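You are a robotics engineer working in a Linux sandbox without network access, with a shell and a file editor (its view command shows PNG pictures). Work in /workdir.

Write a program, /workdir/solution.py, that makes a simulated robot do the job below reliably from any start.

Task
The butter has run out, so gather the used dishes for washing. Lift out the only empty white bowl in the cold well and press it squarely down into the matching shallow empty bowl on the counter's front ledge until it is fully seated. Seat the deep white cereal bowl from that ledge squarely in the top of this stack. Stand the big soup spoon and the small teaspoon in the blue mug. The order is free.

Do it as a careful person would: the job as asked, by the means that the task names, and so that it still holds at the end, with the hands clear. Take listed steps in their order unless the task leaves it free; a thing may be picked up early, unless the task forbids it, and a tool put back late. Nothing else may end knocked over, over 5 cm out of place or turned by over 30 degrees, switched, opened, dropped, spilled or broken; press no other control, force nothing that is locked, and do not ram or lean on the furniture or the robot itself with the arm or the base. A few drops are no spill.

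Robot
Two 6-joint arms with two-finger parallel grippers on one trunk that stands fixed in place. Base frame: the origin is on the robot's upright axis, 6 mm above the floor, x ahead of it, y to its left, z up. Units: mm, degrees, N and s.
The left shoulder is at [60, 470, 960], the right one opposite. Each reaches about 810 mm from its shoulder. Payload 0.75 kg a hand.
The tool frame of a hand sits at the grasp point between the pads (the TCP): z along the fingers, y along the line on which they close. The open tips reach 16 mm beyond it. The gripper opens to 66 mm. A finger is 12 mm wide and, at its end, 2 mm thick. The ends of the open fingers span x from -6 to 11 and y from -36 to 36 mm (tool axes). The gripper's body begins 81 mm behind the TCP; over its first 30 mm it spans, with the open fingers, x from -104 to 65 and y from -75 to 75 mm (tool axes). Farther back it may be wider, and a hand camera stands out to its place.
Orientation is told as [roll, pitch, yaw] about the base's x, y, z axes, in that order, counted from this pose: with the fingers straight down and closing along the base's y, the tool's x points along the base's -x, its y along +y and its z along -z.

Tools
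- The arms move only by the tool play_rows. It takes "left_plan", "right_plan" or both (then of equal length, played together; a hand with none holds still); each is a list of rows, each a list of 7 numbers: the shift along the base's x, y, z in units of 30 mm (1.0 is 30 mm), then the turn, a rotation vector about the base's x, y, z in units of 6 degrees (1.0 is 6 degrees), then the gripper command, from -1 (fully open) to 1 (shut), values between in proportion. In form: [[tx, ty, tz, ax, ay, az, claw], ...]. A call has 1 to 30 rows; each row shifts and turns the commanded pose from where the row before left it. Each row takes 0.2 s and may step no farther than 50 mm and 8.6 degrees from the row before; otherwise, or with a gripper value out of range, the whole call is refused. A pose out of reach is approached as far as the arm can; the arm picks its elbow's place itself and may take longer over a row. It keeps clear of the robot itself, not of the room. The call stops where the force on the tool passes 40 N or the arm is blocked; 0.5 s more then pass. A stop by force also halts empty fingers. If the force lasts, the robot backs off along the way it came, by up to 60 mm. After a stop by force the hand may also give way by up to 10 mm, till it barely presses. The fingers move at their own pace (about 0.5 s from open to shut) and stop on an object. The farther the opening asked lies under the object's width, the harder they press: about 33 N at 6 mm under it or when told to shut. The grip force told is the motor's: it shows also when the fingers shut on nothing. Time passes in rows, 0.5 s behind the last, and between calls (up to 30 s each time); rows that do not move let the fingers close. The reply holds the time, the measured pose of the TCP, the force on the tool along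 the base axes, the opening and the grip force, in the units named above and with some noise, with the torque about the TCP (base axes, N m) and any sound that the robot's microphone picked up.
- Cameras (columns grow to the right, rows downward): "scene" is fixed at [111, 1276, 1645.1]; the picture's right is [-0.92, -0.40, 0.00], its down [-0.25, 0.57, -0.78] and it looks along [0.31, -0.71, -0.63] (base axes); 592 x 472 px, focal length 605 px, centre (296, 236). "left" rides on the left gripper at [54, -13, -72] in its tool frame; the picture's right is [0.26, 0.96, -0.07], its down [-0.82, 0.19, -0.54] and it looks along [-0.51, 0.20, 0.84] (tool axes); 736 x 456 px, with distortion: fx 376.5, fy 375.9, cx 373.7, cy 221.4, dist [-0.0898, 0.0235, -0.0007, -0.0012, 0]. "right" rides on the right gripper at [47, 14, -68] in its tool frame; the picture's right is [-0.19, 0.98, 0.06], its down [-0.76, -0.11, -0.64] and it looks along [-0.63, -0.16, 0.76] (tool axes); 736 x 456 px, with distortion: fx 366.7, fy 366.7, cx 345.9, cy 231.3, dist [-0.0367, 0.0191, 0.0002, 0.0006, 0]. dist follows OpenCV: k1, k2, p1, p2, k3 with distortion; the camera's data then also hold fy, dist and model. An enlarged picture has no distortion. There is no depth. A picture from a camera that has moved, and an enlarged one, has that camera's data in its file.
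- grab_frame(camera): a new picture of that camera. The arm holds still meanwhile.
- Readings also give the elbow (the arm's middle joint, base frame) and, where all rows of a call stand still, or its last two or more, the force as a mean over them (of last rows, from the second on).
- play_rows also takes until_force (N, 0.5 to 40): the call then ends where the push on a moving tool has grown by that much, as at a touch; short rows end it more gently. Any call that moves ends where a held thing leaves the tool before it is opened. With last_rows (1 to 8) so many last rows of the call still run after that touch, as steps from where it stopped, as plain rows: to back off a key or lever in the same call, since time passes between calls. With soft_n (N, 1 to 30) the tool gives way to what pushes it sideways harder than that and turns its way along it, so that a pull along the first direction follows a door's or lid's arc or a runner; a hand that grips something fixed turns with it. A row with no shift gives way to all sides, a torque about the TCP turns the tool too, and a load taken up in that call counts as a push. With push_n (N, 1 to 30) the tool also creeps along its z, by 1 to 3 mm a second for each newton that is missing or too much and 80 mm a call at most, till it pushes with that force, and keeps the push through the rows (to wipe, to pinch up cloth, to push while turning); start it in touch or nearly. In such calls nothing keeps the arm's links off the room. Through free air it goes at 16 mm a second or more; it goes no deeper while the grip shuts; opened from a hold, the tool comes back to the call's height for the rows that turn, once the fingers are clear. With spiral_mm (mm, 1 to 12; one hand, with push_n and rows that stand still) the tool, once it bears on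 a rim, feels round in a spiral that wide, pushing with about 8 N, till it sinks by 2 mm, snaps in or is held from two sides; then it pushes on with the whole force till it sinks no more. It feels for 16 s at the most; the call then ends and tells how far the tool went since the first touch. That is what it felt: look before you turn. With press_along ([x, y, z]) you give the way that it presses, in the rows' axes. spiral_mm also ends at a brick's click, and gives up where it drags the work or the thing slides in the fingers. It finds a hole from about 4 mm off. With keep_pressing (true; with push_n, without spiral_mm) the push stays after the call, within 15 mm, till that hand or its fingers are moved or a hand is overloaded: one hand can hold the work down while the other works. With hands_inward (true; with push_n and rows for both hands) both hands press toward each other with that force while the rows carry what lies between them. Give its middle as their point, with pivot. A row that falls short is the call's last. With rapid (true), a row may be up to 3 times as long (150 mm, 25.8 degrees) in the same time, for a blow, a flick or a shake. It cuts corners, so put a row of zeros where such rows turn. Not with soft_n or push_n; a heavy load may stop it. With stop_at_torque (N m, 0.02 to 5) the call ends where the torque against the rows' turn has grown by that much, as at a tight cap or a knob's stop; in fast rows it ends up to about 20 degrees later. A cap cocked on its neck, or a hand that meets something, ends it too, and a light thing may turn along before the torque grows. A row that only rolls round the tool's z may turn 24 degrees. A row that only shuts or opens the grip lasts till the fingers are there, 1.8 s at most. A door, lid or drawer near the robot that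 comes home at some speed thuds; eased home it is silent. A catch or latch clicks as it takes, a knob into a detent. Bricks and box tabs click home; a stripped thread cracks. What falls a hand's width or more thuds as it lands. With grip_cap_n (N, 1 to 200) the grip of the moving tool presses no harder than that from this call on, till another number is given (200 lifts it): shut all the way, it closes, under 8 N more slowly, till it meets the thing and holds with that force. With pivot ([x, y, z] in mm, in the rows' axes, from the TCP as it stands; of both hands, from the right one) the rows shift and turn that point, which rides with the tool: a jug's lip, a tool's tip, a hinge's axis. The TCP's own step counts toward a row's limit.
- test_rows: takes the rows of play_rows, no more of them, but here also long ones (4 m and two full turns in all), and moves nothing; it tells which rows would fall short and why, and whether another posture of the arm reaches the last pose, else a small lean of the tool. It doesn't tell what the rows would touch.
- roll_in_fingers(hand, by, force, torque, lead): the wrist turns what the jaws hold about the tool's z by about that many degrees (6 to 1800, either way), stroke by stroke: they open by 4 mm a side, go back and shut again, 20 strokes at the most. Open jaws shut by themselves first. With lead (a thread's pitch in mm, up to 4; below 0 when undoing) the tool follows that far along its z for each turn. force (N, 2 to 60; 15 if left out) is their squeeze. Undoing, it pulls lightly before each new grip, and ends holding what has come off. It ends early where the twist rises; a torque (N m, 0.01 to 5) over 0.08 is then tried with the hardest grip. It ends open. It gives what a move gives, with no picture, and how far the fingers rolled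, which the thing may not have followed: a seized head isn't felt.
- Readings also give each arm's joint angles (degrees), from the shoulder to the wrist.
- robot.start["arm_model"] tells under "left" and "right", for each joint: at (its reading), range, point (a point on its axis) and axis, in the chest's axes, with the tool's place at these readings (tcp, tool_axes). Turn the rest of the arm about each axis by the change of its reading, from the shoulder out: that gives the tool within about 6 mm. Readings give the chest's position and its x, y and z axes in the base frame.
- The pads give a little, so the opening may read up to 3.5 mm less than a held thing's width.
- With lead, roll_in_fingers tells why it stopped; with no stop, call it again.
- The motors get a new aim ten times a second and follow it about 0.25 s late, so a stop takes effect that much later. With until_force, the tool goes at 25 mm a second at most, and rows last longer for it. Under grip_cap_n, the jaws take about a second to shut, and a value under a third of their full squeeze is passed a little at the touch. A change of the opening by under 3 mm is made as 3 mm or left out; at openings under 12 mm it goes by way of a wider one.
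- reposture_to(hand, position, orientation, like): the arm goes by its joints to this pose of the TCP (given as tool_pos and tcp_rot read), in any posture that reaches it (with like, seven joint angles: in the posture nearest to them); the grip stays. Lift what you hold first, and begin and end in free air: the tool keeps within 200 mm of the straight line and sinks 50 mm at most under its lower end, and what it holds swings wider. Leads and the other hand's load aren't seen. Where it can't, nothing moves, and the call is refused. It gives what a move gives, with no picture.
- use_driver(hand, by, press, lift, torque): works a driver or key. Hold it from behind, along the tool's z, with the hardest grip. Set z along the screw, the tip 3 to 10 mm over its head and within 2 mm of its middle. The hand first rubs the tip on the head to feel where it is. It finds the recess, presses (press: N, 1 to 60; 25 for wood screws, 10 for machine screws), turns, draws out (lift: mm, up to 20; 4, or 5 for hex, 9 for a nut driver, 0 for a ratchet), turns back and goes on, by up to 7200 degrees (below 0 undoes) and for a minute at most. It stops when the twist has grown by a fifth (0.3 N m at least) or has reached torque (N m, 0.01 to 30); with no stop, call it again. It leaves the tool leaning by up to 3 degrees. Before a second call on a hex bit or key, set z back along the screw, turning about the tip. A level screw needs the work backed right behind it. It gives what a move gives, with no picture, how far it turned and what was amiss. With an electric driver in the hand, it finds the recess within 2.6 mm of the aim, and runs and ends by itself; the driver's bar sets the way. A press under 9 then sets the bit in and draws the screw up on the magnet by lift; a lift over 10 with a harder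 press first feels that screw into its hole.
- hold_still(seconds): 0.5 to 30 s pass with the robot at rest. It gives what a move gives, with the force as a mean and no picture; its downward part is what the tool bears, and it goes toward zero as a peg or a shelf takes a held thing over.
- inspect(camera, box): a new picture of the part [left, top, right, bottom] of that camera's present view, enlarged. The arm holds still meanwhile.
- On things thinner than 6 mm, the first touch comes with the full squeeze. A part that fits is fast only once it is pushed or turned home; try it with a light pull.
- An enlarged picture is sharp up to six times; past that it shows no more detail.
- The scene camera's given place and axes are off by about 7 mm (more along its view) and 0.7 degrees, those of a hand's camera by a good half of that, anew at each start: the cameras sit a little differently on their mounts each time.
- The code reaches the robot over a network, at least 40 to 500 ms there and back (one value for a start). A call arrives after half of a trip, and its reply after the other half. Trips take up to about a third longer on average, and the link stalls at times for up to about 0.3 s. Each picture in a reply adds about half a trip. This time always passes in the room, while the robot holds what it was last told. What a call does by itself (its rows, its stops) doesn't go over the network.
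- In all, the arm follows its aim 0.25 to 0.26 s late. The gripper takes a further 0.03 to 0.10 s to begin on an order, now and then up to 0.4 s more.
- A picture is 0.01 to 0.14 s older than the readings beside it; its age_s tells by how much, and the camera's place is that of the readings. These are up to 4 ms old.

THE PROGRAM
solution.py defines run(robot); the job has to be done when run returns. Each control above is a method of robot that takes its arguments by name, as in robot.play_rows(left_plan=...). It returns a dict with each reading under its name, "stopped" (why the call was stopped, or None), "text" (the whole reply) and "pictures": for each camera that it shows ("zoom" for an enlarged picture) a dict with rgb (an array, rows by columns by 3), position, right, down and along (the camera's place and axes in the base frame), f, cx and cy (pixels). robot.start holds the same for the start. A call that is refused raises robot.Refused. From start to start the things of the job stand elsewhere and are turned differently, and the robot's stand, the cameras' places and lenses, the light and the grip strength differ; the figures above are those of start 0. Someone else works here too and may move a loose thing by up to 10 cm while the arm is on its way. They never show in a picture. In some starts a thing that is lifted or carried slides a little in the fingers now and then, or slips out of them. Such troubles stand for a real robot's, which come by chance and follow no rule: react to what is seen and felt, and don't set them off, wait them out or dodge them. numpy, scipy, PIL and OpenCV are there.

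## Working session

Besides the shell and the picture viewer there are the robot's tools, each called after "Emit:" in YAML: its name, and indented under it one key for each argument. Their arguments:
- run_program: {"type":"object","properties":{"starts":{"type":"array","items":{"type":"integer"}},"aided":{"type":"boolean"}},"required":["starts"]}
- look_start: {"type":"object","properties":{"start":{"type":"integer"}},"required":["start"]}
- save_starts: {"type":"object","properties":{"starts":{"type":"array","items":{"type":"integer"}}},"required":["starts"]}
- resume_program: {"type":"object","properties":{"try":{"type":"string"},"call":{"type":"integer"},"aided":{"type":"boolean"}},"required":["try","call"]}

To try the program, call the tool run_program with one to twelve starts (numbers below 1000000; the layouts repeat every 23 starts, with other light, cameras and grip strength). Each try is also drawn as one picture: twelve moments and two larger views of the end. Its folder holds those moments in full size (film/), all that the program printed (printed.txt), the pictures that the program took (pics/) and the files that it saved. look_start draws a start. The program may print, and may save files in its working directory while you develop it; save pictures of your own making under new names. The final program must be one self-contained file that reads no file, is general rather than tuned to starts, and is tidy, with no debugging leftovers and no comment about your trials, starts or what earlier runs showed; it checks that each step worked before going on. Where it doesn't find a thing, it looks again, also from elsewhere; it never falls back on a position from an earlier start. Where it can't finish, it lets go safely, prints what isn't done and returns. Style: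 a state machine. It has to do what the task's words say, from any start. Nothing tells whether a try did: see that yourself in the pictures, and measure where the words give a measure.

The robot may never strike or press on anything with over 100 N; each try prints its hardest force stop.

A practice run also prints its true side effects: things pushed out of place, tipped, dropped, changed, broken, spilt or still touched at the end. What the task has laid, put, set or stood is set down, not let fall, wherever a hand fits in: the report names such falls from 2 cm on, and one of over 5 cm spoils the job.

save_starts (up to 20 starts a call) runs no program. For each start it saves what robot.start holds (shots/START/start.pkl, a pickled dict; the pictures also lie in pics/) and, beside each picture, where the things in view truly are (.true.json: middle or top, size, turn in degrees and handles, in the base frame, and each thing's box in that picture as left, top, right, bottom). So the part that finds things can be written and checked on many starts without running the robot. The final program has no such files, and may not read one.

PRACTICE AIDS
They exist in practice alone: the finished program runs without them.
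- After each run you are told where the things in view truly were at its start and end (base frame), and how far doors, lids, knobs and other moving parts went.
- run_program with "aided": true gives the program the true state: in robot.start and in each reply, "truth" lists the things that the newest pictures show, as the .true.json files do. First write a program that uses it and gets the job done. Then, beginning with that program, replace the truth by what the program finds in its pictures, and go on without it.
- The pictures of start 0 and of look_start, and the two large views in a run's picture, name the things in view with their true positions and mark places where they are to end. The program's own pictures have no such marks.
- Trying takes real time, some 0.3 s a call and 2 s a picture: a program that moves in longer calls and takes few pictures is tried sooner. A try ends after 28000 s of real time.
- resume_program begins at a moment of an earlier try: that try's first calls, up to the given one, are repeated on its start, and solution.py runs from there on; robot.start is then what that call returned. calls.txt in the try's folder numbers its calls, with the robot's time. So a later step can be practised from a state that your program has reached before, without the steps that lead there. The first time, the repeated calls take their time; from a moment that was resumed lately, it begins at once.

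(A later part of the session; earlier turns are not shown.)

View /workdir/view/m_scene0.png

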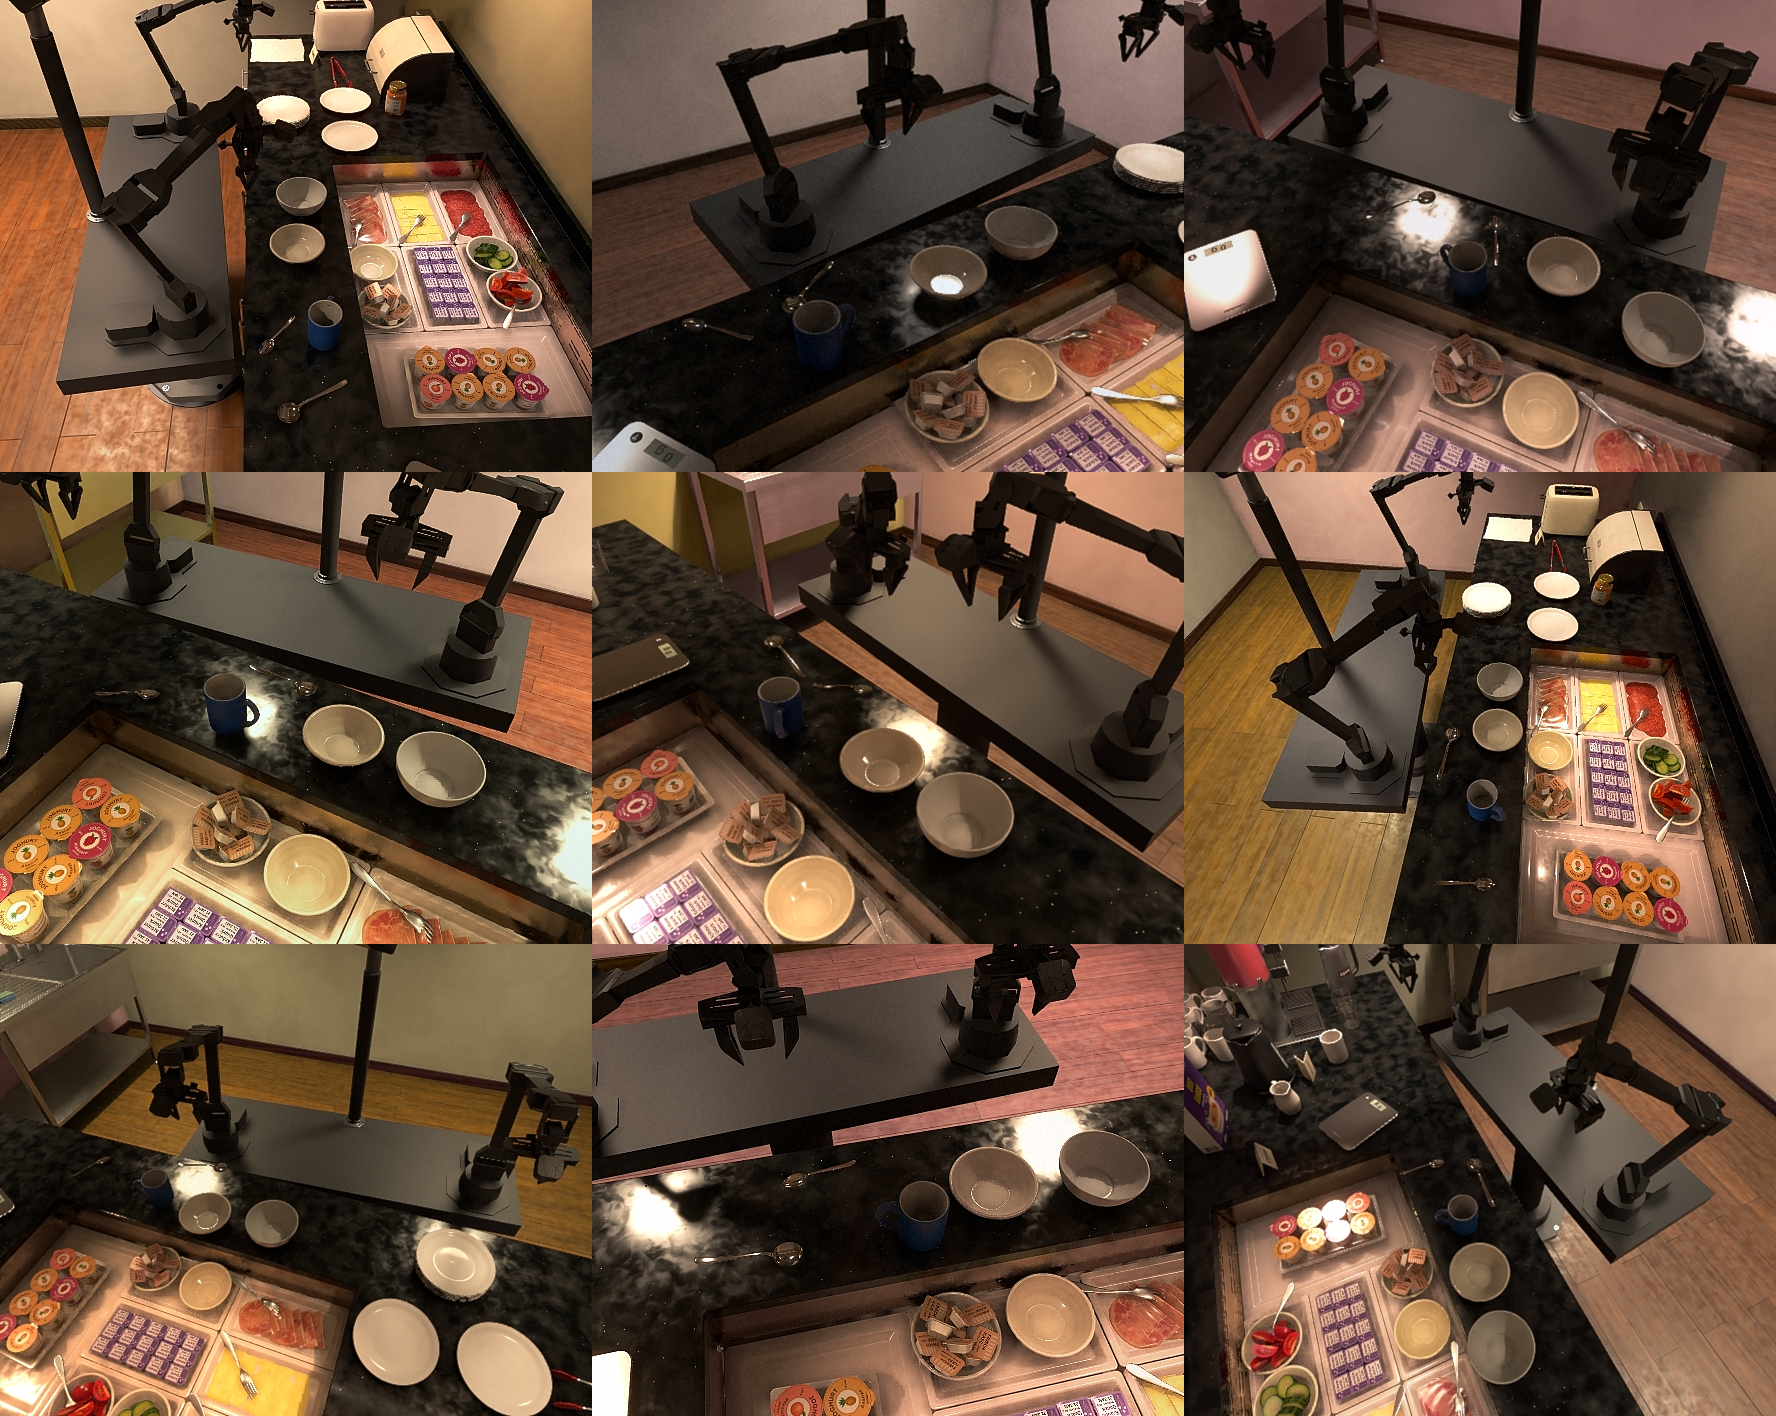

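View /workdir/view/m_scene1.png

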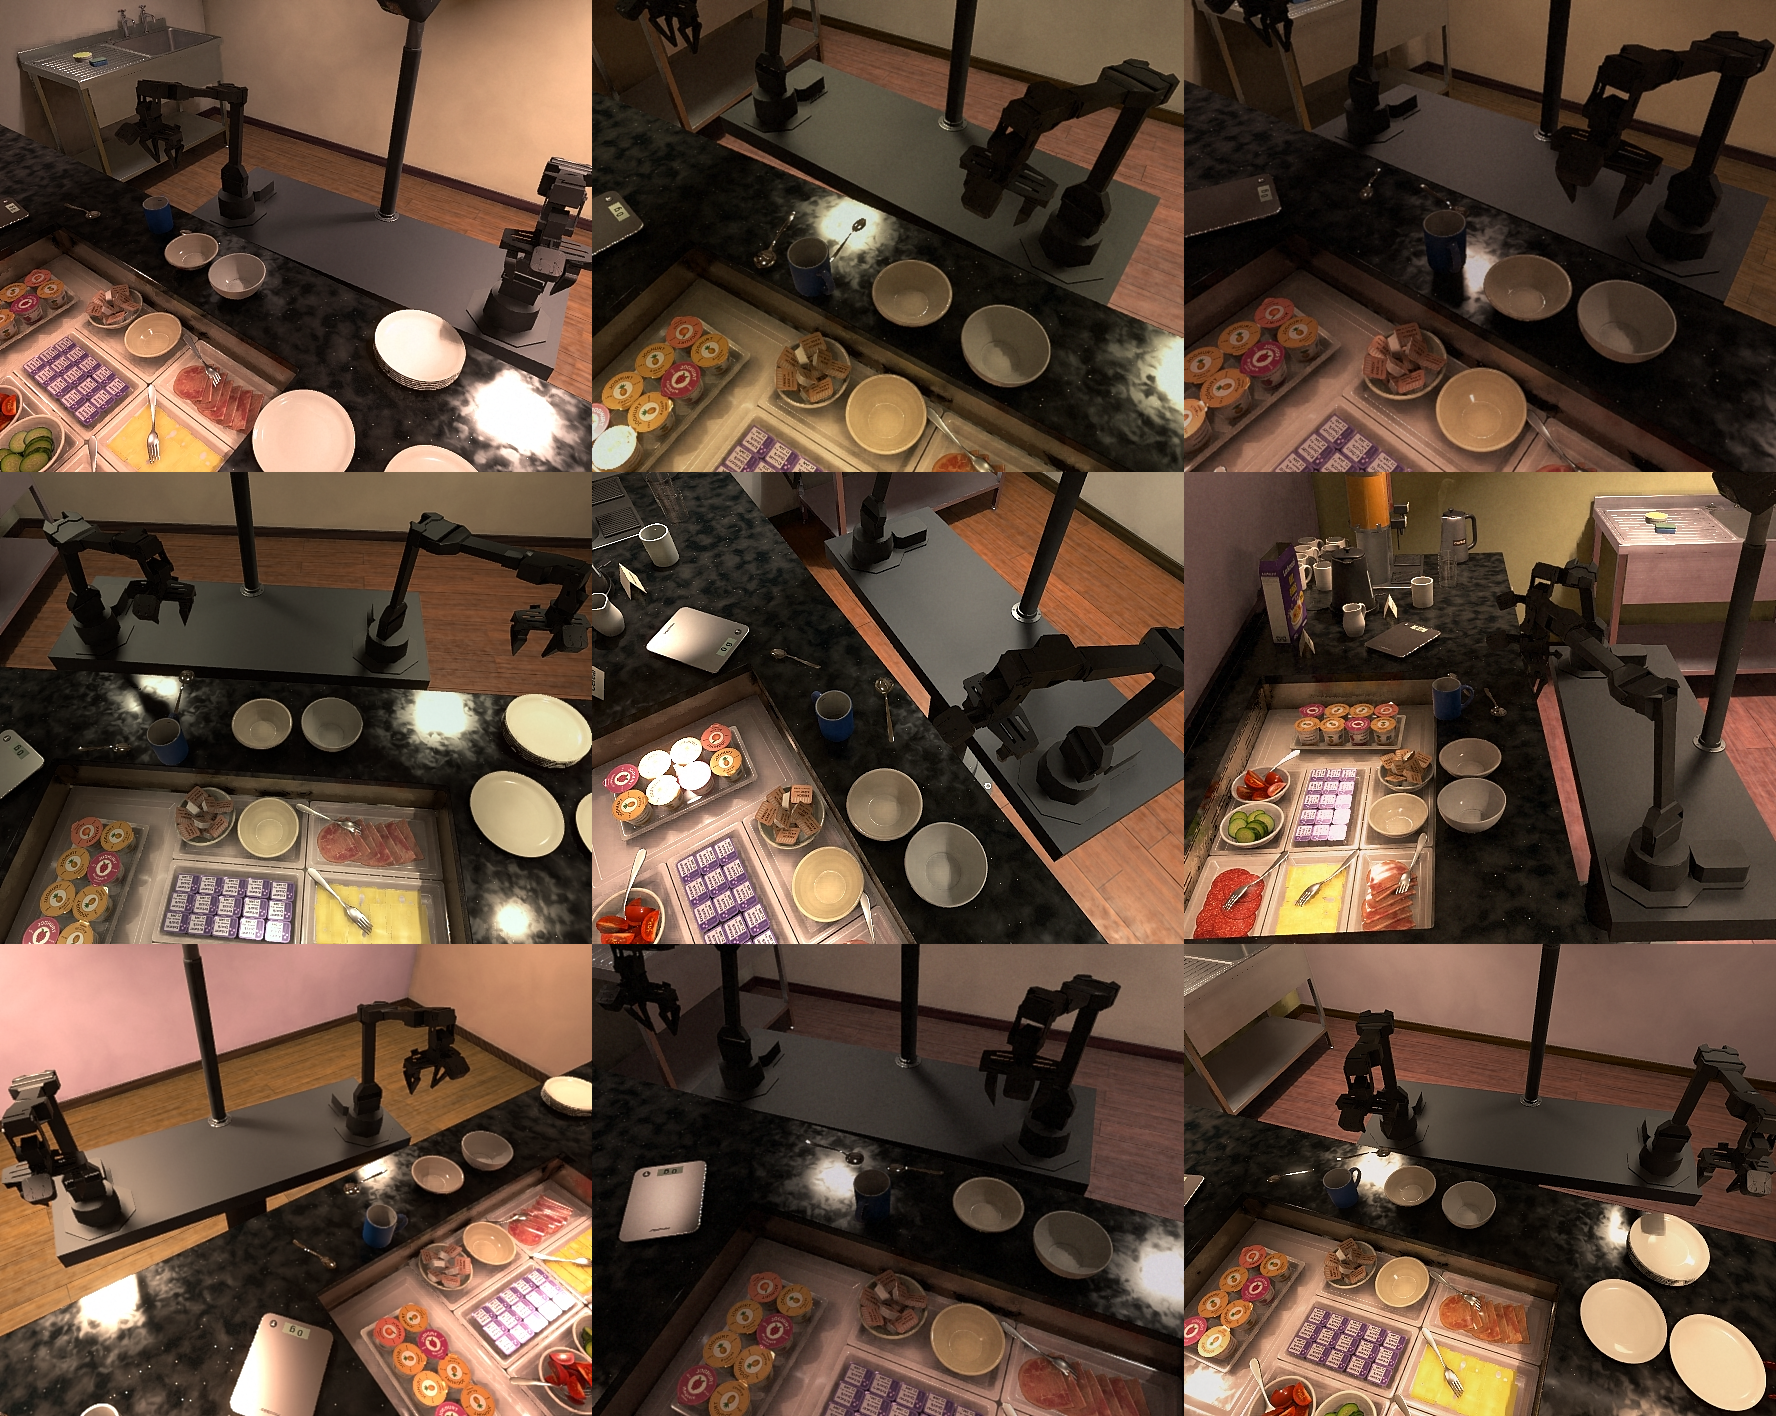

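Emit:
save_starts:
  starts: [20,21,22,23,24,25,26,27,28,29,30,31,32,33,34,35,36,37,38,39]

```text
shots/20: start.pkl, pics/000_scene.true.json, pics/000_right.true.json, pics/000_left.true.json
shots/21: start.pkl, pics/000_scene.true.json, pics/000_right.true.json, pics/000_left.true.json
shots/22: start.pkl, pics/000_scene.true.json, pics/000_right.true.json, pics/000_left.true.json
shots/23: start.pkl, pics/000_scene.true.json, pics/000_right.true.json, pics/000_left.true.json
shots/24: start.pkl, pics/000_scene.true.json, pics/000_right.true.json, pics/000_left.true.json
shots/25: start.pkl, pics/000_scene.true.json, pics/000_right.true.json, pics/000_left.true.json
shots/26: start.pkl, pics/000_scene.true.json, pics/000_right.true.json, pics/000_left.true.json
shots/27: start.pkl, pics/000_scene.true.json, pics/000_right.true.json, pics/000_left.true.json
shots/28: start.pkl, pics/000_scene.true.json, pics/000_right.true.json, pics/000_left.true.json
shots/29: start.pkl, pics/000_scene.true.json, pics/000_right.true.json, pics/000_left.true.json
shots/30: start.pkl, pics/000_scene.true.json, pics/000_right.true.json, pics/000_left.true.json
shots/31: start.pkl, pics/000_scene.true.json, pics/000_right.true.json, pics/000_left.true.json
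shots/32: start.pkl, pics/000_scene.true.json, pics/000_right.true.json, pics/000_left.true.json
shots/33: start.pkl, pics/000_scene.true.json, pics/000_right.true.json, pics/000_left.true.json
shots/34: start.pkl, pics/000_scene.true.json, pics/000_right.true.json, pics/000_left.true.json
shots/35: start.pkl, pics/000_scene.true.json, pics/000_right.true.json, pics/000_left.true.json
shots/36: start.pkl, pics/000_scene.true.json, pics/000_right.true.json, pics/000_left.true.json
shots/37: start.pkl, pics/000_scene.true.json, pics/000_right.true.json, pics/000_left.true.json
shots/38: start.pkl, pics/000_scene.true.json, pics/000_right.true.json, pics/000_left.true.json
shots/39: start.pkl, pics/000_scene.true.json, pics/000_right.true.json, pics/000_left.true.json
```

```bash
cd /workdir; cat > dev/util.py <<'E'
import json,pickle,os
import numpy as np
def load(s):
    st=pickle.load(open(f'/workdir/shots/{s}/start.pkl','rb'))
    T={}
    for c in ['scene','left','right']:
        for t in json.load(open(f'/workdir/shots/{s}/pics/000_{c}.true.json'))['things']:
            if 'centre' in t:
                if t['name']=='mug' and 'mug' in T:
                    T.setdefault('mugs',[T['mug']]).append(t)
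                T.setdefault(t['name'],t)
    if 'mugs' in T:
        T['mug']=min(T.pop('mugs'),key=lambda m:np.linalg.norm(np.array(m['centre'])-T['spare bowl']['centre']))
    return st,T
def starts(): return sorted(int(x) for x in os.listdir('/workdir/shots'))
E
cat > dev/summ2.py <<'E'
from util import *
for s in starts():
    st,T=load(s)
    out=f'{s:2d} z{T["mug"]["foot_top_z"][0]:.0f} '
    for n in ['butter bowl','spare bowl','cereal bowl','mug','soup spoon','teaspoon']:
        t=T.get(n)
        if not t: out+=' NONE'; continue
        c=np.array(t['centre']); dl=np.hypot(c[0]-60,c[1]-470); dr=np.hypot(c[0]-60,c[1]+470)
        out+=f'|{n[:4]} {c[0]:.0f},{c[1]:.0f} '+(f'L{dl:.0f}' if dl<850 else '')+(f'R{dr:.0f}' if dr<850 else '')+(f' y{t["yaw"]:.0f}' if 'bowl' not in n else '')+(f' s{t["size"][0]:.0f}' if t['size'][0] not in (147,150,177,140,116) else '')+(f' tilt{t["tilt"]}' if t['tilt'] else '')
    print(out)
E
cd dev; python3 summ2.py
```

```text
 0 z894 |butt 557,789 L591|spar 418,620 L388|cere 319,795 L416|mug 523,513 L465 y-17|soup 385,460 L325 y122|teas 684,271 L655 y113
 1 z893 |butt 605,-306 R569|spar 375,-329 R345|cere 416,-141 L707R485|mug 402,-599 R366 y66|soup 343,-773 R415 y-156|teas 287,-593 R258 y-133
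 2 z899 |butt 655,-315 R615|spar 472,-336 R433|cere 481,-138 L740R536|mug 467,-611 R431 y93|soup 311,-552 R264 y-60|teas 307,-750 R373 y-141
 3 z890 |butt 616,367 L565|spar 364,311 L343R838|cere 436,526 L380|mug 455,119 L528R709 y-104|soup 331,-108 L638R452 y135|teas 331,143 L425R670 y-155
 4 z909 |butt 715,315 L673|spar 500,294 L474|cere 518,474 L458|mug 525,80 L607R720 y82|soup 368,107 L476R654 y78|teas 543,-170 L802R569 y108
 5 z893 |butt 709,299 L671|spar 496,231 L497R826|cere 478,411 L422|mug 577,18 L687R711 y57|soup 447,-198 L772R473 y-95|teas 409,-19 L601R570 y128
 6 z890 |butt 630,-377 R578|spar 450,-391 R398|cere 454,-211 L787R472|mug 426,-630 R399 y-40|soup 299,-456 R239 y79|teas 378,-808 R464 y0
 7 z907 |butt 617,-295 R584|spar 460,-340 R421|cere 455,-135 L723R518|mug 418,-534 R364 y-74|soup 256,-448 R197 y93|teas 352,-819 R455 y141
 8 z890 |butt 707,335 L661|spar 506,290 L481|cere 536,475 L476|mug 539,134 L585R771 y-105|soup 517,-136 L759R566 y76|teas 379,11 L559R577 y-81
 9 z903 |butt 748,486 L688|spar 562,470 L502|cere 612,646 L579|mug 537,307 L504 y-26|soup 406,224 L425R775 y-99|teas 538,80 L617R729 y165
10 z898 |butt 611,-325 R570|spar 402,-354 R361|cere 423,-171 L737R470|mug 317,-567 R275 y-150|soup 416,-847 R519 y90|teas 312,-413 R258 y-80
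11 z907 |butt 622,350 L575|spar 448,286 L429R850|cere 455,481 L395|mug 522,110 L586R742 y76|soup 478,-44 L663R597 y21|teas 391,80 L512R642 y-176
12 z897 |butt 619,333 L576|spar 450,312 L421|cere 437,481 L377|mug 454,145 L511R730 y54|soup 302,6 L523R534 y71|teas 339,-176 L704R405 y31
13 z893 |butt 656,171 L667|spar 442,135 L508R716|cere 439,309 L412|mug 502,-82 L707R588 y180|soup 348,-107 L645R463 y179|teas 527,-257 R513 y94
14 z903 |butt 636,407 L579|spar 474,359 L429|cere 437,520 L380|mug 477,112 L550R716 y-74|soup 347,143 L435R677 y-113|teas 478,-105 L711R555 y-49
15 z908 |butt 641,255 L620|spar 461,204 L481R784|cere 458,387 L407|mug 507,-61 L694R606 y-170|soup 396,-105 L666R496 y102|teas 494,-207 L804R507 y-62
16 z893 |butt 641,556 L587|spar 438,483 L378|cere 425,677 L420|mug 536,236 L530 y74|soup 344,301 L330R822 y-78|teas 510,37 L624R678 y26
17 z903 |butt 663,396 L608|spar 416,372 L369|cere 477,547 L424|mug 495,126 L555R738 y-5|soup 335,-31 L572R518 y78|teas 335,184 L397R709 y-75
18 z907 |butt 636,-279 R607|spar 400,-309 L850R376|cere 446,-124 L708R518|mug 435,-492 R376 y156|soup 278,-509 R221 y107|teas 400,-704 R413 y-57
19 z906 |butt 690,643 L653|spar 518,607 L478|cere 508,803 L558|mug 503,425 L445 y172|soup 341,442 L282 y-92|teas 452,169 L494R750 y-78
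20 z908 |butt 608,589 L561|spar 404,543 L352|cere 410,727 L434|mug 436,314 L407 y-108|soup 319,357 L283 y73|teas 339,189 L396R716 y-95
21 z896 |butt 619,634 L583|spar 440,592 L399|cere 363,778 L432|mug 443,373 L395 y-65|soup 354,454 L294 y-170|teas 527,214 L533R828 y86
22 z896 |butt 695,240 L675|spar 518,205 L529R816|cere 526,396 L472|mug 484,-130 L735R543 y-78|soup 361,84 L489R630 y-92|teas 357,-138 L677R445 y-82
23 z894 |butt 557,789 L591|spar 418,620 L388|cere 319,795 L416|mug 523,513 L465 y-17|soup 385,460 L325 y122|teas 684,271 L655 y113
24 z893 |butt 605,-306 R569|spar 375,-329 R345|cere 416,-141 L707R485|mug 402,-599 R366 y66|soup 343,-773 R415 y-156|teas 287,-593 R258 y-133
25 z899 |butt 655,-315 R615|spar 472,-337 R433|cere 481,-138 L740R536|mug 467,-612 R431 y93|soup 311,-553 R264 y-60|teas 307,-750 R373 y-141
26 z890 |butt 616,367 L565|spar 364,311 L343R838|cere 436,526 L380|mug 455,119 L528R709 y-104|soup 331,-108 L638R452 y135|teas 331,143 L425R670 y-155
27 z909 |butt 715,315 L673|spar 500,294 L474|cere 518,474 L458|mug 525,80 L607R720 y82|soup 368,107 L476R654 y78|teas 543,-170 L802R569 y108
28 z893 |butt 709,299 L671|spar 496,231 L497R826|cere 478,411 L422|mug 577,18 L687R711 y57|soup 447,-198 L772R473 y-95|teas 409,-19 L601R570 y128
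29 z890 |butt 630,-377 R578|spar 450,-391 R398|cere 454,-211 L787R472|mug 426,-630 R399 y-40|soup 299,-456 R239 y79|teas 378,-809 R465 y0
30 z907 |butt 617,-295 R584|spar 460,-340 R421|cere 455,-135 L723R518|mug 418,-534 R364 y-74|soup 256,-448 R197 y93|teas 352,-819 R455 y141
31 z890 |butt 707,335 L661|spar 506,290 L481|cere 536,475 L476|mug 539,134 L585R771 y-105|soup 517,-135 L758R567 y77|teas 379,11 L559R577 y-81
32 z903 |butt 748,486 L688|spar 562,470 L502|cere 612,646 L579|mug 537,307 L504 y-26|soup 406,224 L425R775 y-99|teas 538,80 L617R729 y165
33 z898 |butt 611,-325 R570|spar 402,-354 R361|cere 423,-171 L737R470|mug 317,-567 R275 y-150|soup 416,-847 R519 y90|teas 312,-413 R258 y-80
34 z907 |butt 622,350 L575|spar 448,286 L429R850|cere 455,481 L395|mug 522,110 L586R742 y76|soup 478,-44 L663R597 y21|teas 391,80 L512R642 y-176
35 z897 |butt 619,333 L576|spar 450,312 L421|cere 437,481 L377|mug 454,145 L511R730 y54|soup 302,6 L523R534 y71|teas 339,-176 L704R405 y31
36 z893 |butt 656,171 L667|spar 442,135 L508R716|cere 439,309 L412|mug 502,-82 L707R588 y180|soup 348,-107 L645R463 y179|teas 527,-257 R513 y94
37 z903 |butt 636,407 L579|spar 474,359 L429|cere 437,520 L380|mug 477,112 L550R716 y-74|soup 347,143 L435R677 y-113|teas 478,-105 L711R555 y-49
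38 z908 |butt 641,255 L620|spar 461,204 L481R784|cere 458,387 L407|mug 507,-61 L694R606 y-170|soup 396,-105 L666R496 y102|teas 493,-207 L804R507 y-62
39 z893 |butt 641,556 L587|spar 438,483 L378|cere 425,677 L420|mug 536,236 L530 y74|soup 344,301 L330R822 y-78|teas 510,37 L624R678 y26
```

```bash
cd /workdir/dev; cat > cams.py <<'E'
from util import *
from scipy.spatial.transform import Rotation as Ro
np.set_printoptions(precision=2,suppress=True,linewidth=200)
R0=np.diag([-1.,1,-1])
for s in starts()[:14]:
    st,T=load(s)
    for h in ['left','right']:
        p=st['pictures'][h]
        R=Ro.from_euler('xyz',st[h+'_tcp_rot'],degrees=True).as_matrix()@R0
        print(s,h[0],R.T@(p['position']-st[h+'_tool_pos']),R.T@p['along'],R.T@p['right'],p['f'],p['cx'],p['cy'],p['rgb'].shape[:2],p.get('dist')[:2],p.get('model'),np.round(st[h+'_tcp_rot']))
E
python3 cams.py; cd ..; python3 -c "
from PIL import Image
w,h=552,342
im=Image.new('RGB',(w*3,h*3))
for i,(s,c) in enumerate([(1,'right'),(2,'right'),(3,'left'),(5,'left'),(5,'right'),(7,'right'),(8,'right'),(13,'right'),(18,'right')]):
    a=Image.open(f'shots/{s}/pics/000_{c}.png'); im.paste(a.resize((w,h),Image.LANCZOS),((i%3)*w,(i//3)*h))
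im.save(f'view/m_hand.png')
"
```

```text
0 l [ 53.91 -11.85 -72.27] [-0.51  0.2   0.84] [ 0.26  0.96 -0.07] 376.5 373.7 221.4 (456, 736) [-0.09  0.02] radial [0. 0. 0.]
0 r [ 46.55  13.1  -67.95] [-0.63 -0.16  0.76] [-0.18  0.98  0.05] 366.7 345.9 231.3 (456, 736) [-0.04  0.02] radial [0. 0. 0.]
1 l [ 51.57  -7.79 -66.95] [-0.52  0.15  0.84] [0.33 0.94 0.03] 359.2 349.0 224.8 (456, 736) [-0.05  0.04] radial [ 0.  0. -0.]
1 r [ 46.85  17.76 -69.11] [-0.53 -0.08  0.84] [-0.2   0.98 -0.04] 319.4 366.7 220.1 (456, 736) [-0.07  0.03] radial [-0.  0.  0.]
2 l [ 56.28 -15.8  -72.11] [-0.52  0.2   0.83] [ 0.3   0.95 -0.04] 315.8 363.3 231.9 (456, 736) [-0.09  0.03] radial [ 0.  0. -0.]
2 r [ 50.35  13.11 -68.34] [-0.64 -0.17  0.75] [-0.26  0.97  0.  ] 320.2 356.9 229.2 (456, 736) [-0.07  0.04] radial [-0.  0.  0.]
3 l [ 47.42 -13.78 -71.01] [-0.58  0.16  0.8 ] [ 0.24  0.97 -0.02] 323.8 382.0 230.8 (456, 736) [-0.05  0.01] radial [0. 0. 0.]
3 r [ 50.63  18.54 -66.92] [-0.59 -0.14  0.79] [-0.23  0.97  0.  ] 358.8 369.1 227.1 (456, 736) [-0.03 -0.01] radial [ 0.  0. -0.]
4 l [ 45.9  -16.7  -71.79] [-0.56  0.09  0.83] [0.19 0.98 0.02] 359.9 364.7 228.6 (456, 736) [-0.03 -0.  ] radial [ 0.  0. -0.]
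4 r [ 49.52  13.56 -67.02] [-0.63 -0.19  0.75] [-0.2   0.98  0.09] 381.2 363.7 237.4 (456, 736) [-0.09  0.03] radial [ 0.  0. -0.]
5 l [ 46.26 -14.61 -68.19] [-0.58  0.15  0.8 ] [0.28 0.96 0.02] 403.0 367.9 216.2 (456, 736) [-0.09  0.03] radial [0. 0. 0.]
5 r [ 46.4    7.74 -68.11] [-0.56 -0.21  0.8 ] [-0.31  0.95  0.03] 389.9 359.2 230.2 (456, 736) [-0.07  0.01] radial [-1.  1.  0.]
6 l [ 43.85 -14.78 -68.4 ] [-0.52  0.15  0.84] [ 0.18  0.98 -0.06] 343.8 368.3 223.2 (456, 736) [-0.09  0.02] radial [ 0.  0. -0.]
6 r [ 52.75  15.37 -66.78] [-0.56 -0.15  0.81] [-0.23  0.97  0.03] 414.6 372.8 237.0 (456, 736) [-0.09  0.01] radial [-0.  0.  0.]
7 l [ 46.22  -5.9  -67.23] [-0.54  0.12  0.84] [0.27 0.96 0.04] 347.6 378.1 233.0 (456, 736) [-0.04 -0.  ] radial [0. 1. 0.]
7 r [ 55.77  15.75 -70.96] [-0.6  -0.2   0.78] [-0.33  0.94 -0.01] 344.4 378.2 231.9 (456, 736) [-0.08  0.02] radial [-0.  0.  0.]
8 l [ 48.88 -10.33 -67.93] [-0.55  0.13  0.82] [0.32 0.94 0.07] 366.7 353.3 235.1 (456, 736) [-0.07  0.01] radial [ 0.  0. -0.]
8 r [ 51.37  16.37 -67.75] [-0.61 -0.12  0.79] [-0.26  0.96 -0.06] 354.5 362.4 232.3 (456, 736) [-0.06  0.02] radial [-1.  0.  0.]
9 l [ 54.68  -8.56 -69.15] [-0.59  0.1   0.8 ] [0.17 0.99 0.  ] 355.4 363.6 231.0 (456, 736) [-0.05  0.02] radial [0. 0. 0.]
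9 r [ 55.13   8.73 -70.61] [-0.55 -0.15  0.82] [-0.31  0.95 -0.03] 425.2 345.9 228.4 (456, 736) [-0.08 -0.  ] radial [ 0.  0. -0.]
10 l [ 47.68 -11.89 -72.13] [-0.59  0.14  0.79] [0.25 0.97 0.01] 389.1 357.5 221.2 (456, 736) [-0.1   0.04] radial [0. 1. 0.]
10 r [ 46.16  15.85 -66.86] [-0.61 -0.18  0.77] [-0.31  0.95 -0.02] 315.3 370.3 234.4 (456, 736) [-0.04  0.01] radial [-0.  0.  0.]
11 l [ 51.5  -11.15 -67.02] [-0.61  0.09  0.79] [0.15 0.99 0.  ] 335.3 376.9 224.6 (456, 736) [-0.05  0.02] radial [ 0.  1. -0.]
11 r [ 50.04  11.7  -70.87] [-0.52 -0.1   0.85] [-0.24  0.97 -0.04] 360.0 370.6 224.0 (456, 736) [-0.07  0.03] radial [-0.  0. -0.]
12 l [ 54.92 -17.85 -71.39] [-0.63  0.12  0.77] [0.3  0.95 0.09] 351.9 348.5 216.7 (456, 736) [-0.08  0.01] radial [ 0.  1. -0.]
12 r [ 52.64  16.87 -70.85] [-0.63 -0.18  0.75] [-0.22  0.97  0.04] 354.5 373.6 230.0 (456, 736) [-0.06  0.01] radial [-0.  0.  0.]
13 l [ 56.86  -8.69 -71.12] [-0.51  0.21  0.83] [ 0.36  0.93 -0.01] 382.1 345.9 241.7 (456, 736) [-0.08  0.04] radial [-2.  1.  0.]
13 r [ 52.95  11.04 -71.54] [-0.56 -0.17  0.81] [-0.26  0.97  0.03] 351.8 376.4 222.9 (456, 736) [-0.03  0.01] radial [-1.  0.  0.]
```

View /workdir/view/m_hand.png

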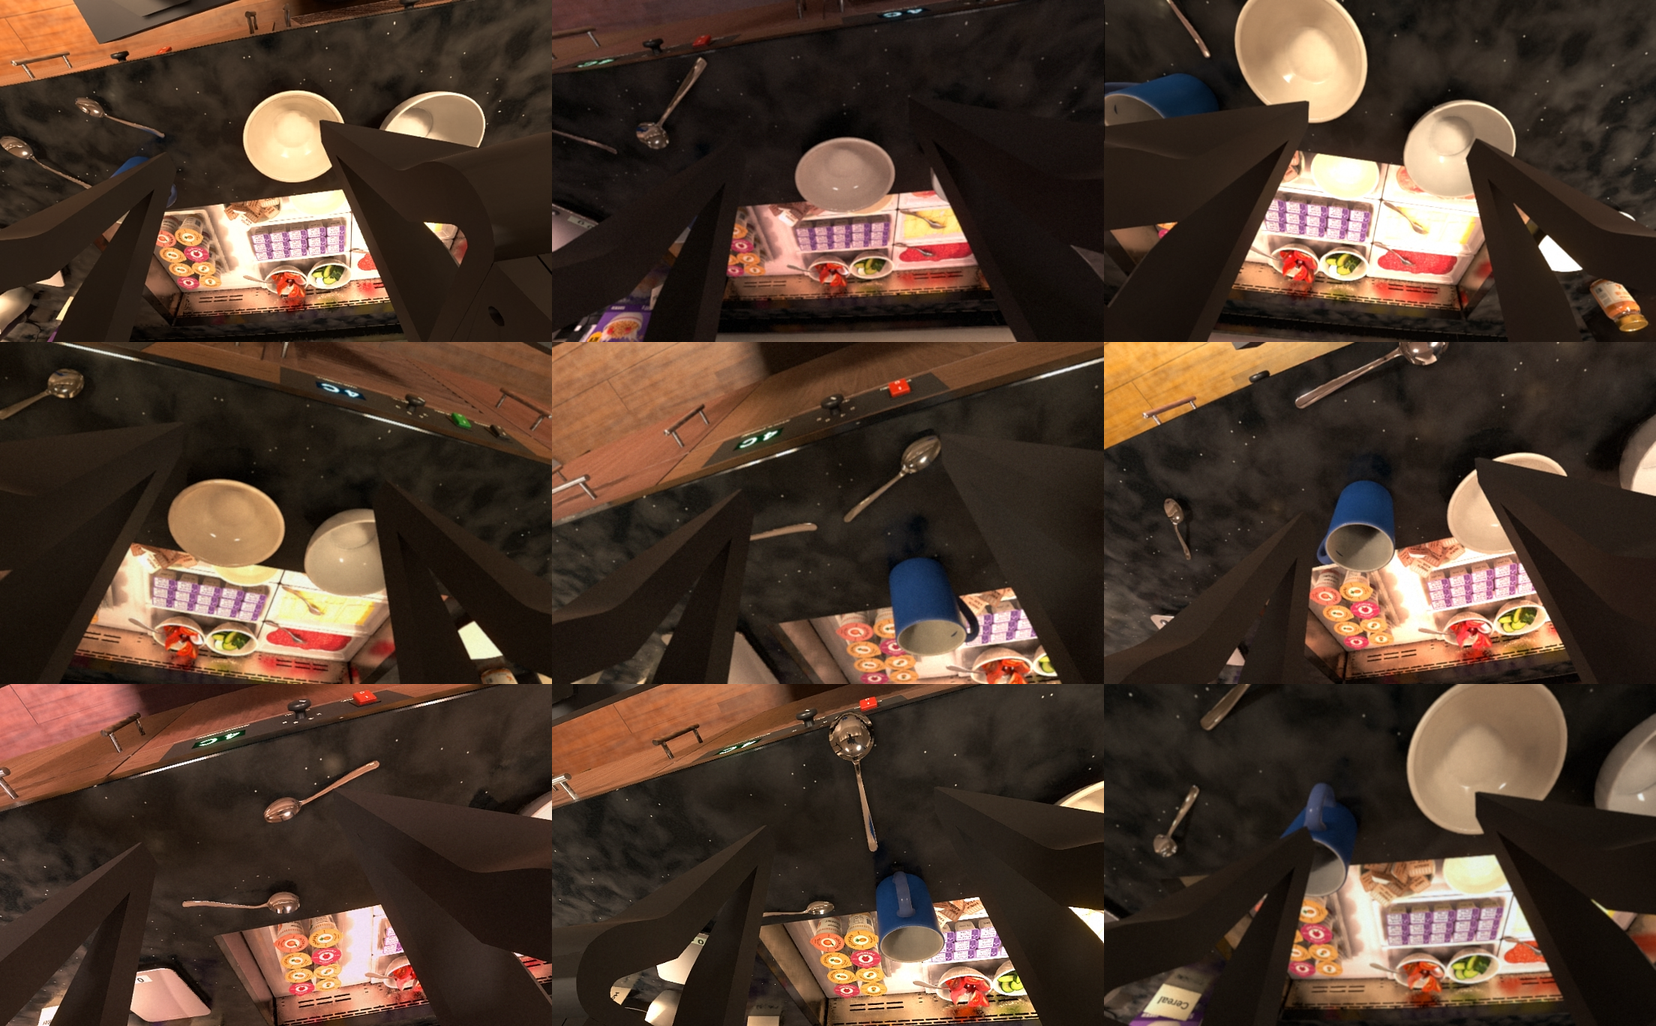

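```bash
cd /workdir; cat > dev/exp_base.py <<'E'
import numpy as np, pickle, time, os
from scipy.spatial.transform import Rotation as Ro
np.set_printoptions(precision=1,suppress=True,linewidth=200)
R0=np.diag([-1.,1,-1])
def rpy(r): return Ro.from_euler('xyz',r,degrees=True).as_matrix()@R0
def to_rpy(R): return Ro.from_matrix(R@R0).as_euler('xyz',degrees=True)
LOG=[]
class A:
    def __init__(s,robot,h):
        s.r=robot; s.h=h; s.last=robot.start
        s.p=np.array(robot.start[h+'_tool_pos']); s.R=rpy(robot.start[h+'_tcp_rot']); s.g=-1
    def show(s,tag,r):
        h=s.h; s.last=r
        print(tag,'t',r['time'],'cmd',s.p,'d',np.array(r[h+'_tool_pos'])-s.p,'drot',np.degrees(Ro.from_matrix(rpy(r[h+'_tcp_rot'])@s.R.T).as_rotvec()),'F',r[h+'_force'],'gap',r[h+'_finger_gap'],r[h+'_grasp_force'],'q',np.round(r[h+'_joint angles']),r['stopped'],list(r['pictures']))
        LOG.append((tag,s.p.copy(),s.R.copy(),r))
    def go(s,p=None,R=None,g=None,step=30,rest=0,tag='go',**kw):
        p=s.p if p is None else np.array(p,float); R=s.R if R is None else R
        if g is not None: s.g=g
        d=p-s.p; w=np.degrees(Ro.from_matrix(R@s.R.T).as_rotvec())
        n=int(max(1,np.ceil(np.linalg.norm(d)/step),np.ceil(np.linalg.norm(w)/7)))
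        rows=[[*(d/n/30),*(w/n/6),s.g]]*n+[[0,0,0,0,0,0,s.g]]*rest
        rows=[[float(x) for x in r] for r in rows]
        while rows:
            r=s.r.play_rows(**{s.h+'_plan':rows[:30]},**kw); rows=rows[30:]
        s.p=p; s.R=R; s.show(tag,r); return r
    def pic(s,cam=None,tag='pic'):
        r=s.r.grab_frame(camera=cam or s.h); LOG.append((tag,s.p.copy(),s.R.copy(),r)); return r
def proj(c,P):
    d=np.array(P,float)-c['position']; z=d@c['along']
    return np.array([c['cx']+c['f']*(d@c['right'])/z,c['cy']+c['f']*(d@c['down'])/z]),z
def zoom(robot,P,half,tag='zoom'):
    c=robot.start['pictures']['scene']; u,z=proj(c,P); h=half*c['f']/z
    b=[u[0]-h*1.25,u[1]-h,u[0]+h*1.25,u[1]+h]
    b=[int(np.clip(x,0,m)) for x,m in zip(b,[592,472,592,472])]
    try: r=robot.inspect(camera='scene',box=b)
    except robot.Refused as e: print('refused',e); return
    LOG.append((tag,None,None,r)); return r
def save(): pickle.dump(LOG,open('log.pkl','wb'))
E
cat > dev/exp1.py <<'E'
def run(robot):
    print(os.getcwd(), [x for x in dir(robot) if not x.startswith('_')])
    T={t['name']:t for t in robot.start['truth'] if 'centre' in t}
    a=A(robot,'left')
    for n,h in [('soup spoon',100),('teaspoon',90),('mug',90),('spare bowl',100),('butter bowl',150)]:
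        r=zoom(robot,T[n]['centre'],h,n)
    print({k:(v if k not in('pictures','truth') else '..') for k,v in r.items()})
    print({k:(v if k!='rgb' else v.shape) for k,v in r['pictures']['zoom'].items()})
    r=a.go([450,300,1100]); print(r['text'][:1500])
    a.go(rest=3); a.go(rest=3)
    r=a.pic(); print(r['text'][:600], list(r))
    zoom(robot,a.p+[0,0,90],150)
    a.go(R=rpy([0,0,90]),rest=2); a.pic(); zoom(robot,a.p+[0,0,90],150)
    a.go(R=rpy([0,-50,10]),p=[600,300,1100],rest=2); a.pic(); zoom(robot,a.p+[-70,0,60],150)
    a.go(R=rpy([0,0,0]),p=[450,300,1100],g=1,rest=4); a.pic()
    for p,e in [([450,350,1050],[0,10,0]),([500,380,1100],[0,20,0]),([400,200,1150],[0,10,-30]),([600,330,1050],[0,0,0]),([680,315,980],[0,-15,0]),([700,315,960],[0,-20,-10]),([450,300,1100],[0,0,0])]:
        a.go(p,rpy(e),rest=2); a.pic()
    for d in [[2,0,0],[2,0,0],[2,0,0],[0,2,0],[0,2,0],[0,2,0],[0,0,2],[0,0,2],[0,0,2],[0,0,2],[0,0,-2],[0,0,-2],[0,0,-2],[0,0,-2]]:
        a.go(a.p+d)
    r=robot.inspect(camera='left',box=[200,100,500,300]); print({k:(v if k!='rgb' else v.shape) for k,v in r['pictures']['zoom'].items()})
    r=robot.test_rows(left_plan=[[1,0,0,0,0,0,1]]*12); print(r)
    save()
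E
cat dev/exp_base.py dev/exp1.py > solution.py
```

```text
(no output)
```

Emit:
run_program:
  starts: [4]
  aided: true

```text
start 4: the program ran to its end; ended at 49 s after 48 calls; force stops 0; side effects: none; picture: runs/003_start4/film.png
truly, at the start (base frame, mm): butter bowl middle [715.0, 315.0, 800.0], turned -91.0 degrees; spare bowl top [500.0, 294.0, 915.0], turned -97.0 degrees; cereal bowl middle [518.0, 474.0, 943.0], turned 100.0 degrees; butter bowl top [715.0, 315.0, 781.0], turned -91.0 degrees; soup spoon middle [368.0, 107.0, 919.0], turned 78.0 degrees; teaspoon middle [543.0, -170.0, 917.0], turned 108.0 degrees; spare bowl middle [500.0, 294.0, 934.0], turned -97.0 degrees; mug middle [525.0, 80.0, 957.0], turned 82.0 degrees; fridge switch middle [318.0, 93.0, 802.0], turned to 10.0 degrees (shut -10.0, open 10.0); cold well thermostat middle [343.0, 527.0, 800.0], turned to -25.0 degrees (shut -75.0, open 75.0)
truly, at the end (base frame, mm): butter bowl middle [715.0, 315.0, 800.0], turned -91.0 degrees; spare bowl top [500.0, 294.0, 915.0], turned -97.0 degrees; cereal bowl middle [518.0, 474.0, 943.0], turned 100.0 degrees; butter bowl top [715.0, 315.0, 781.0], turned -91.0 degrees; soup spoon middle [368.0, 107.0, 919.0], turned 78.0 degrees; mug top [523.0, 62.0, 916.0], turned 82.0 degrees; teaspoon middle [543.0, -170.0, 917.0], turned 108.0 degrees; spare bowl middle [500.0, 294.0, 934.0], turned -97.0 degrees; mug middle [525.0, 80.0, 957.0], turned 82.0 degrees; foil lid middle [674.0, 198.0, 835.0], its own corners [[655.0, 219.0, 828.0], [657.0, 174.0, 826.0], [693.0, 178.0, 842.0], [689.0, 221.0, 844.0]], 100% lying open; foil lid middle [673.0, 168.0, 841.0], its own corners [[648.0, 169.0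, 826.0], [663.0, 152.0, 865.0], [697.0, 168.0, 856.0], [682.0, 184.0, 819.0]], 64% lying open; cream cheese portion middle [677.0, 199.0, 827.0], turned -85.0 degrees; foil lid middle [650.0, 128.0, 837.0], its own corners [[621.0, 126.0, 839.0], [657.0, 99.0, 846.0], [679.0, 130.0, 835.0], [643.0, 155.0, 829.0]], 100% lying open; cream cheese portion middle [675.0, 162.0, 837.0], turned -47.0 degrees; foil lid middle [675.0, 159.0, 821.0], its own corners [[647.0, 156.0, 821.0], [683.0, 134.0, 838.0], [704.0, 163.0, 822.0], [668.0, 183.0, 806.0]], 100% lying open; foil lid middle [680.0, 128.0, 838.0], its own corners [[668.0, 114.0, 860.0], [694.0, 150.0, 854.0], [692.0, 142.0, 816.0], [666.0, 108.0, 823.0]], 21% lying open
truly, parts that move: fridge switch turns from -10 (shut) to 10 (open) degrees: 10 at the start, 10 to 10 on the way, 10 at the end; cold well thermostat turns from -75 (shut) to 75 (open) degrees: -25 at the start, -25 to -25 on the way, -25 at the end; fridge thermostat turns from -75 (shut) to 75 (open) degrees: -25 at the start, -25 to -25 on the way, -25 at the end
18.0], 'yaw': 78.0, 'tilt': 0, 'foot_top_z': [909.0, 928.0], 'handles': [[363.0, 83.0, 918.0]]}, {'name': 'mug', 'top': [523.0, 62.0, 916.0], 'size': [51.0, 51.0], 'yaw': 82.0}, {'name': 'teaspoon', 'centre': [543.0, -170.0, 917.0], 'size': [140.0, 29.0, 14.0], 'yaw': 108.0, 'tilt': 0, 'foot_top_z': [909.0, 924.0], 'handles': [[549.0, -188.0, 916.0]]}, {'name': 'spare bowl', 'centre': [500.0, 294.0, 934.0], 'size': [147.0, 145.0, 50.0], 'yaw': -97.0, 'tilt': 0, 'foot_top_z': [909.0, 959.0]}, {'name': 'mug', 'centre': [525.0, 80.0, 957.0], 'size': [116.0, 78.0, 95.0], 'yaw': 82.0, 'tilt': 0, 'foot_top_z': [909.0, 1004.0], 'handles': [[533.0, 133.0, 965.0]]}, {'name': 'foil lid', 'centre':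 [674.0, 198.0, 835.0], 'corners': [[693.0, 178.0, 842.0], [689.0, 221.0, 844.0], [655.0, 219.0, 828.0], [657.0, 174.0, 826.0]], 'top_z': 844.0, 'own_corners': [[655.0, 219.0, 828.0], [657.0, 174.0, 826.0], [693.0, 178.0, 842.0], [689.0, 221.0, 844.0]], 'lies_open': 1.0}, {'name': 'foil lid', 'centre': [673.0, 168.0, 841.0], 'corners': [[697.0, 168.0, 856.0], [683.0, 184.0, 820.0], [648.0, 169.0, 826.0], [663.0, 152.0, 865.0]], 'top_z': 865.0, 'own_corners': [[648.0, 169.0, 826.0], [663.0, 152.0, 865.0], [697.0, 168.0, 856.0], [682.0, 184.0, 819.0]], 'lies_open': 0.64}, {'name': 'cream cheese portion', 'centre': [677.0, 199.0, 827.0], 'size': [47.0, 41.0, 16.0], 'yaw': -85.0, 'tilt': 25, 'foot_top_z': [810.0, 844.0]}, {'name': 'foil lid', 'centre': [650.0, 128.0, 837.0], 'corners': [[679.0, 130.0, 835.0], [643.0, 155.0, 829.0], [621.0, 126.0, 839.0], [657.0, 99.0, 846.0]], 'top_z': 846.0, 'own_corners': [[621.0, 126.0, 839.0], [657.0, 99.0, 846.0], [679.0, 130.0, 835.0], [643.0, 155.0, 829.0]], 'lies_open': 1.0}, {'name': 'cream cheese portion', 'centre': [675.0, 162.0, 837.0], 'size': [47.0, 41.0, 16.0], 'yaw': -47.0, 'tilt': 61, 'foot_top_z': [809.0, 865.0]}, {'name': 'foil lid', 'centre': [675.0, 159.0, 821.0], 'corners': [[704.0, 163.0, 822.0], [668.0, 183.0, 806.0], [647.0, 156.0, 821.0], [683.0, 134.0, 838.0]], 'top_z': 838.0, 'own_corners': [[647.0, 156.0, 821.0], [683.0, 134.0, 838.0], [704.0, 163.0, 822.0], [668.0, 183.0, 806.0]], 'lies_open': 1.0}, {'name': 'foil lid', 'centre': [680.0, 128.0, 838.0], 'corners': [[694.0, 150.0, 854.0], [694.0, 150.0, 854.0], [665.0, 108.0, 830.0], [665.0, 107.0, 825.0]], 'top_z': 860.0, 'own_corners': [[668.0, 114.0, 860.0], [694.0, 150.0, 854.0], [692.0, 142.0, 816.0], [666.0, 108.0, 823.0]], 'lies_open': 0.21}], 'pictures': {}}
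```

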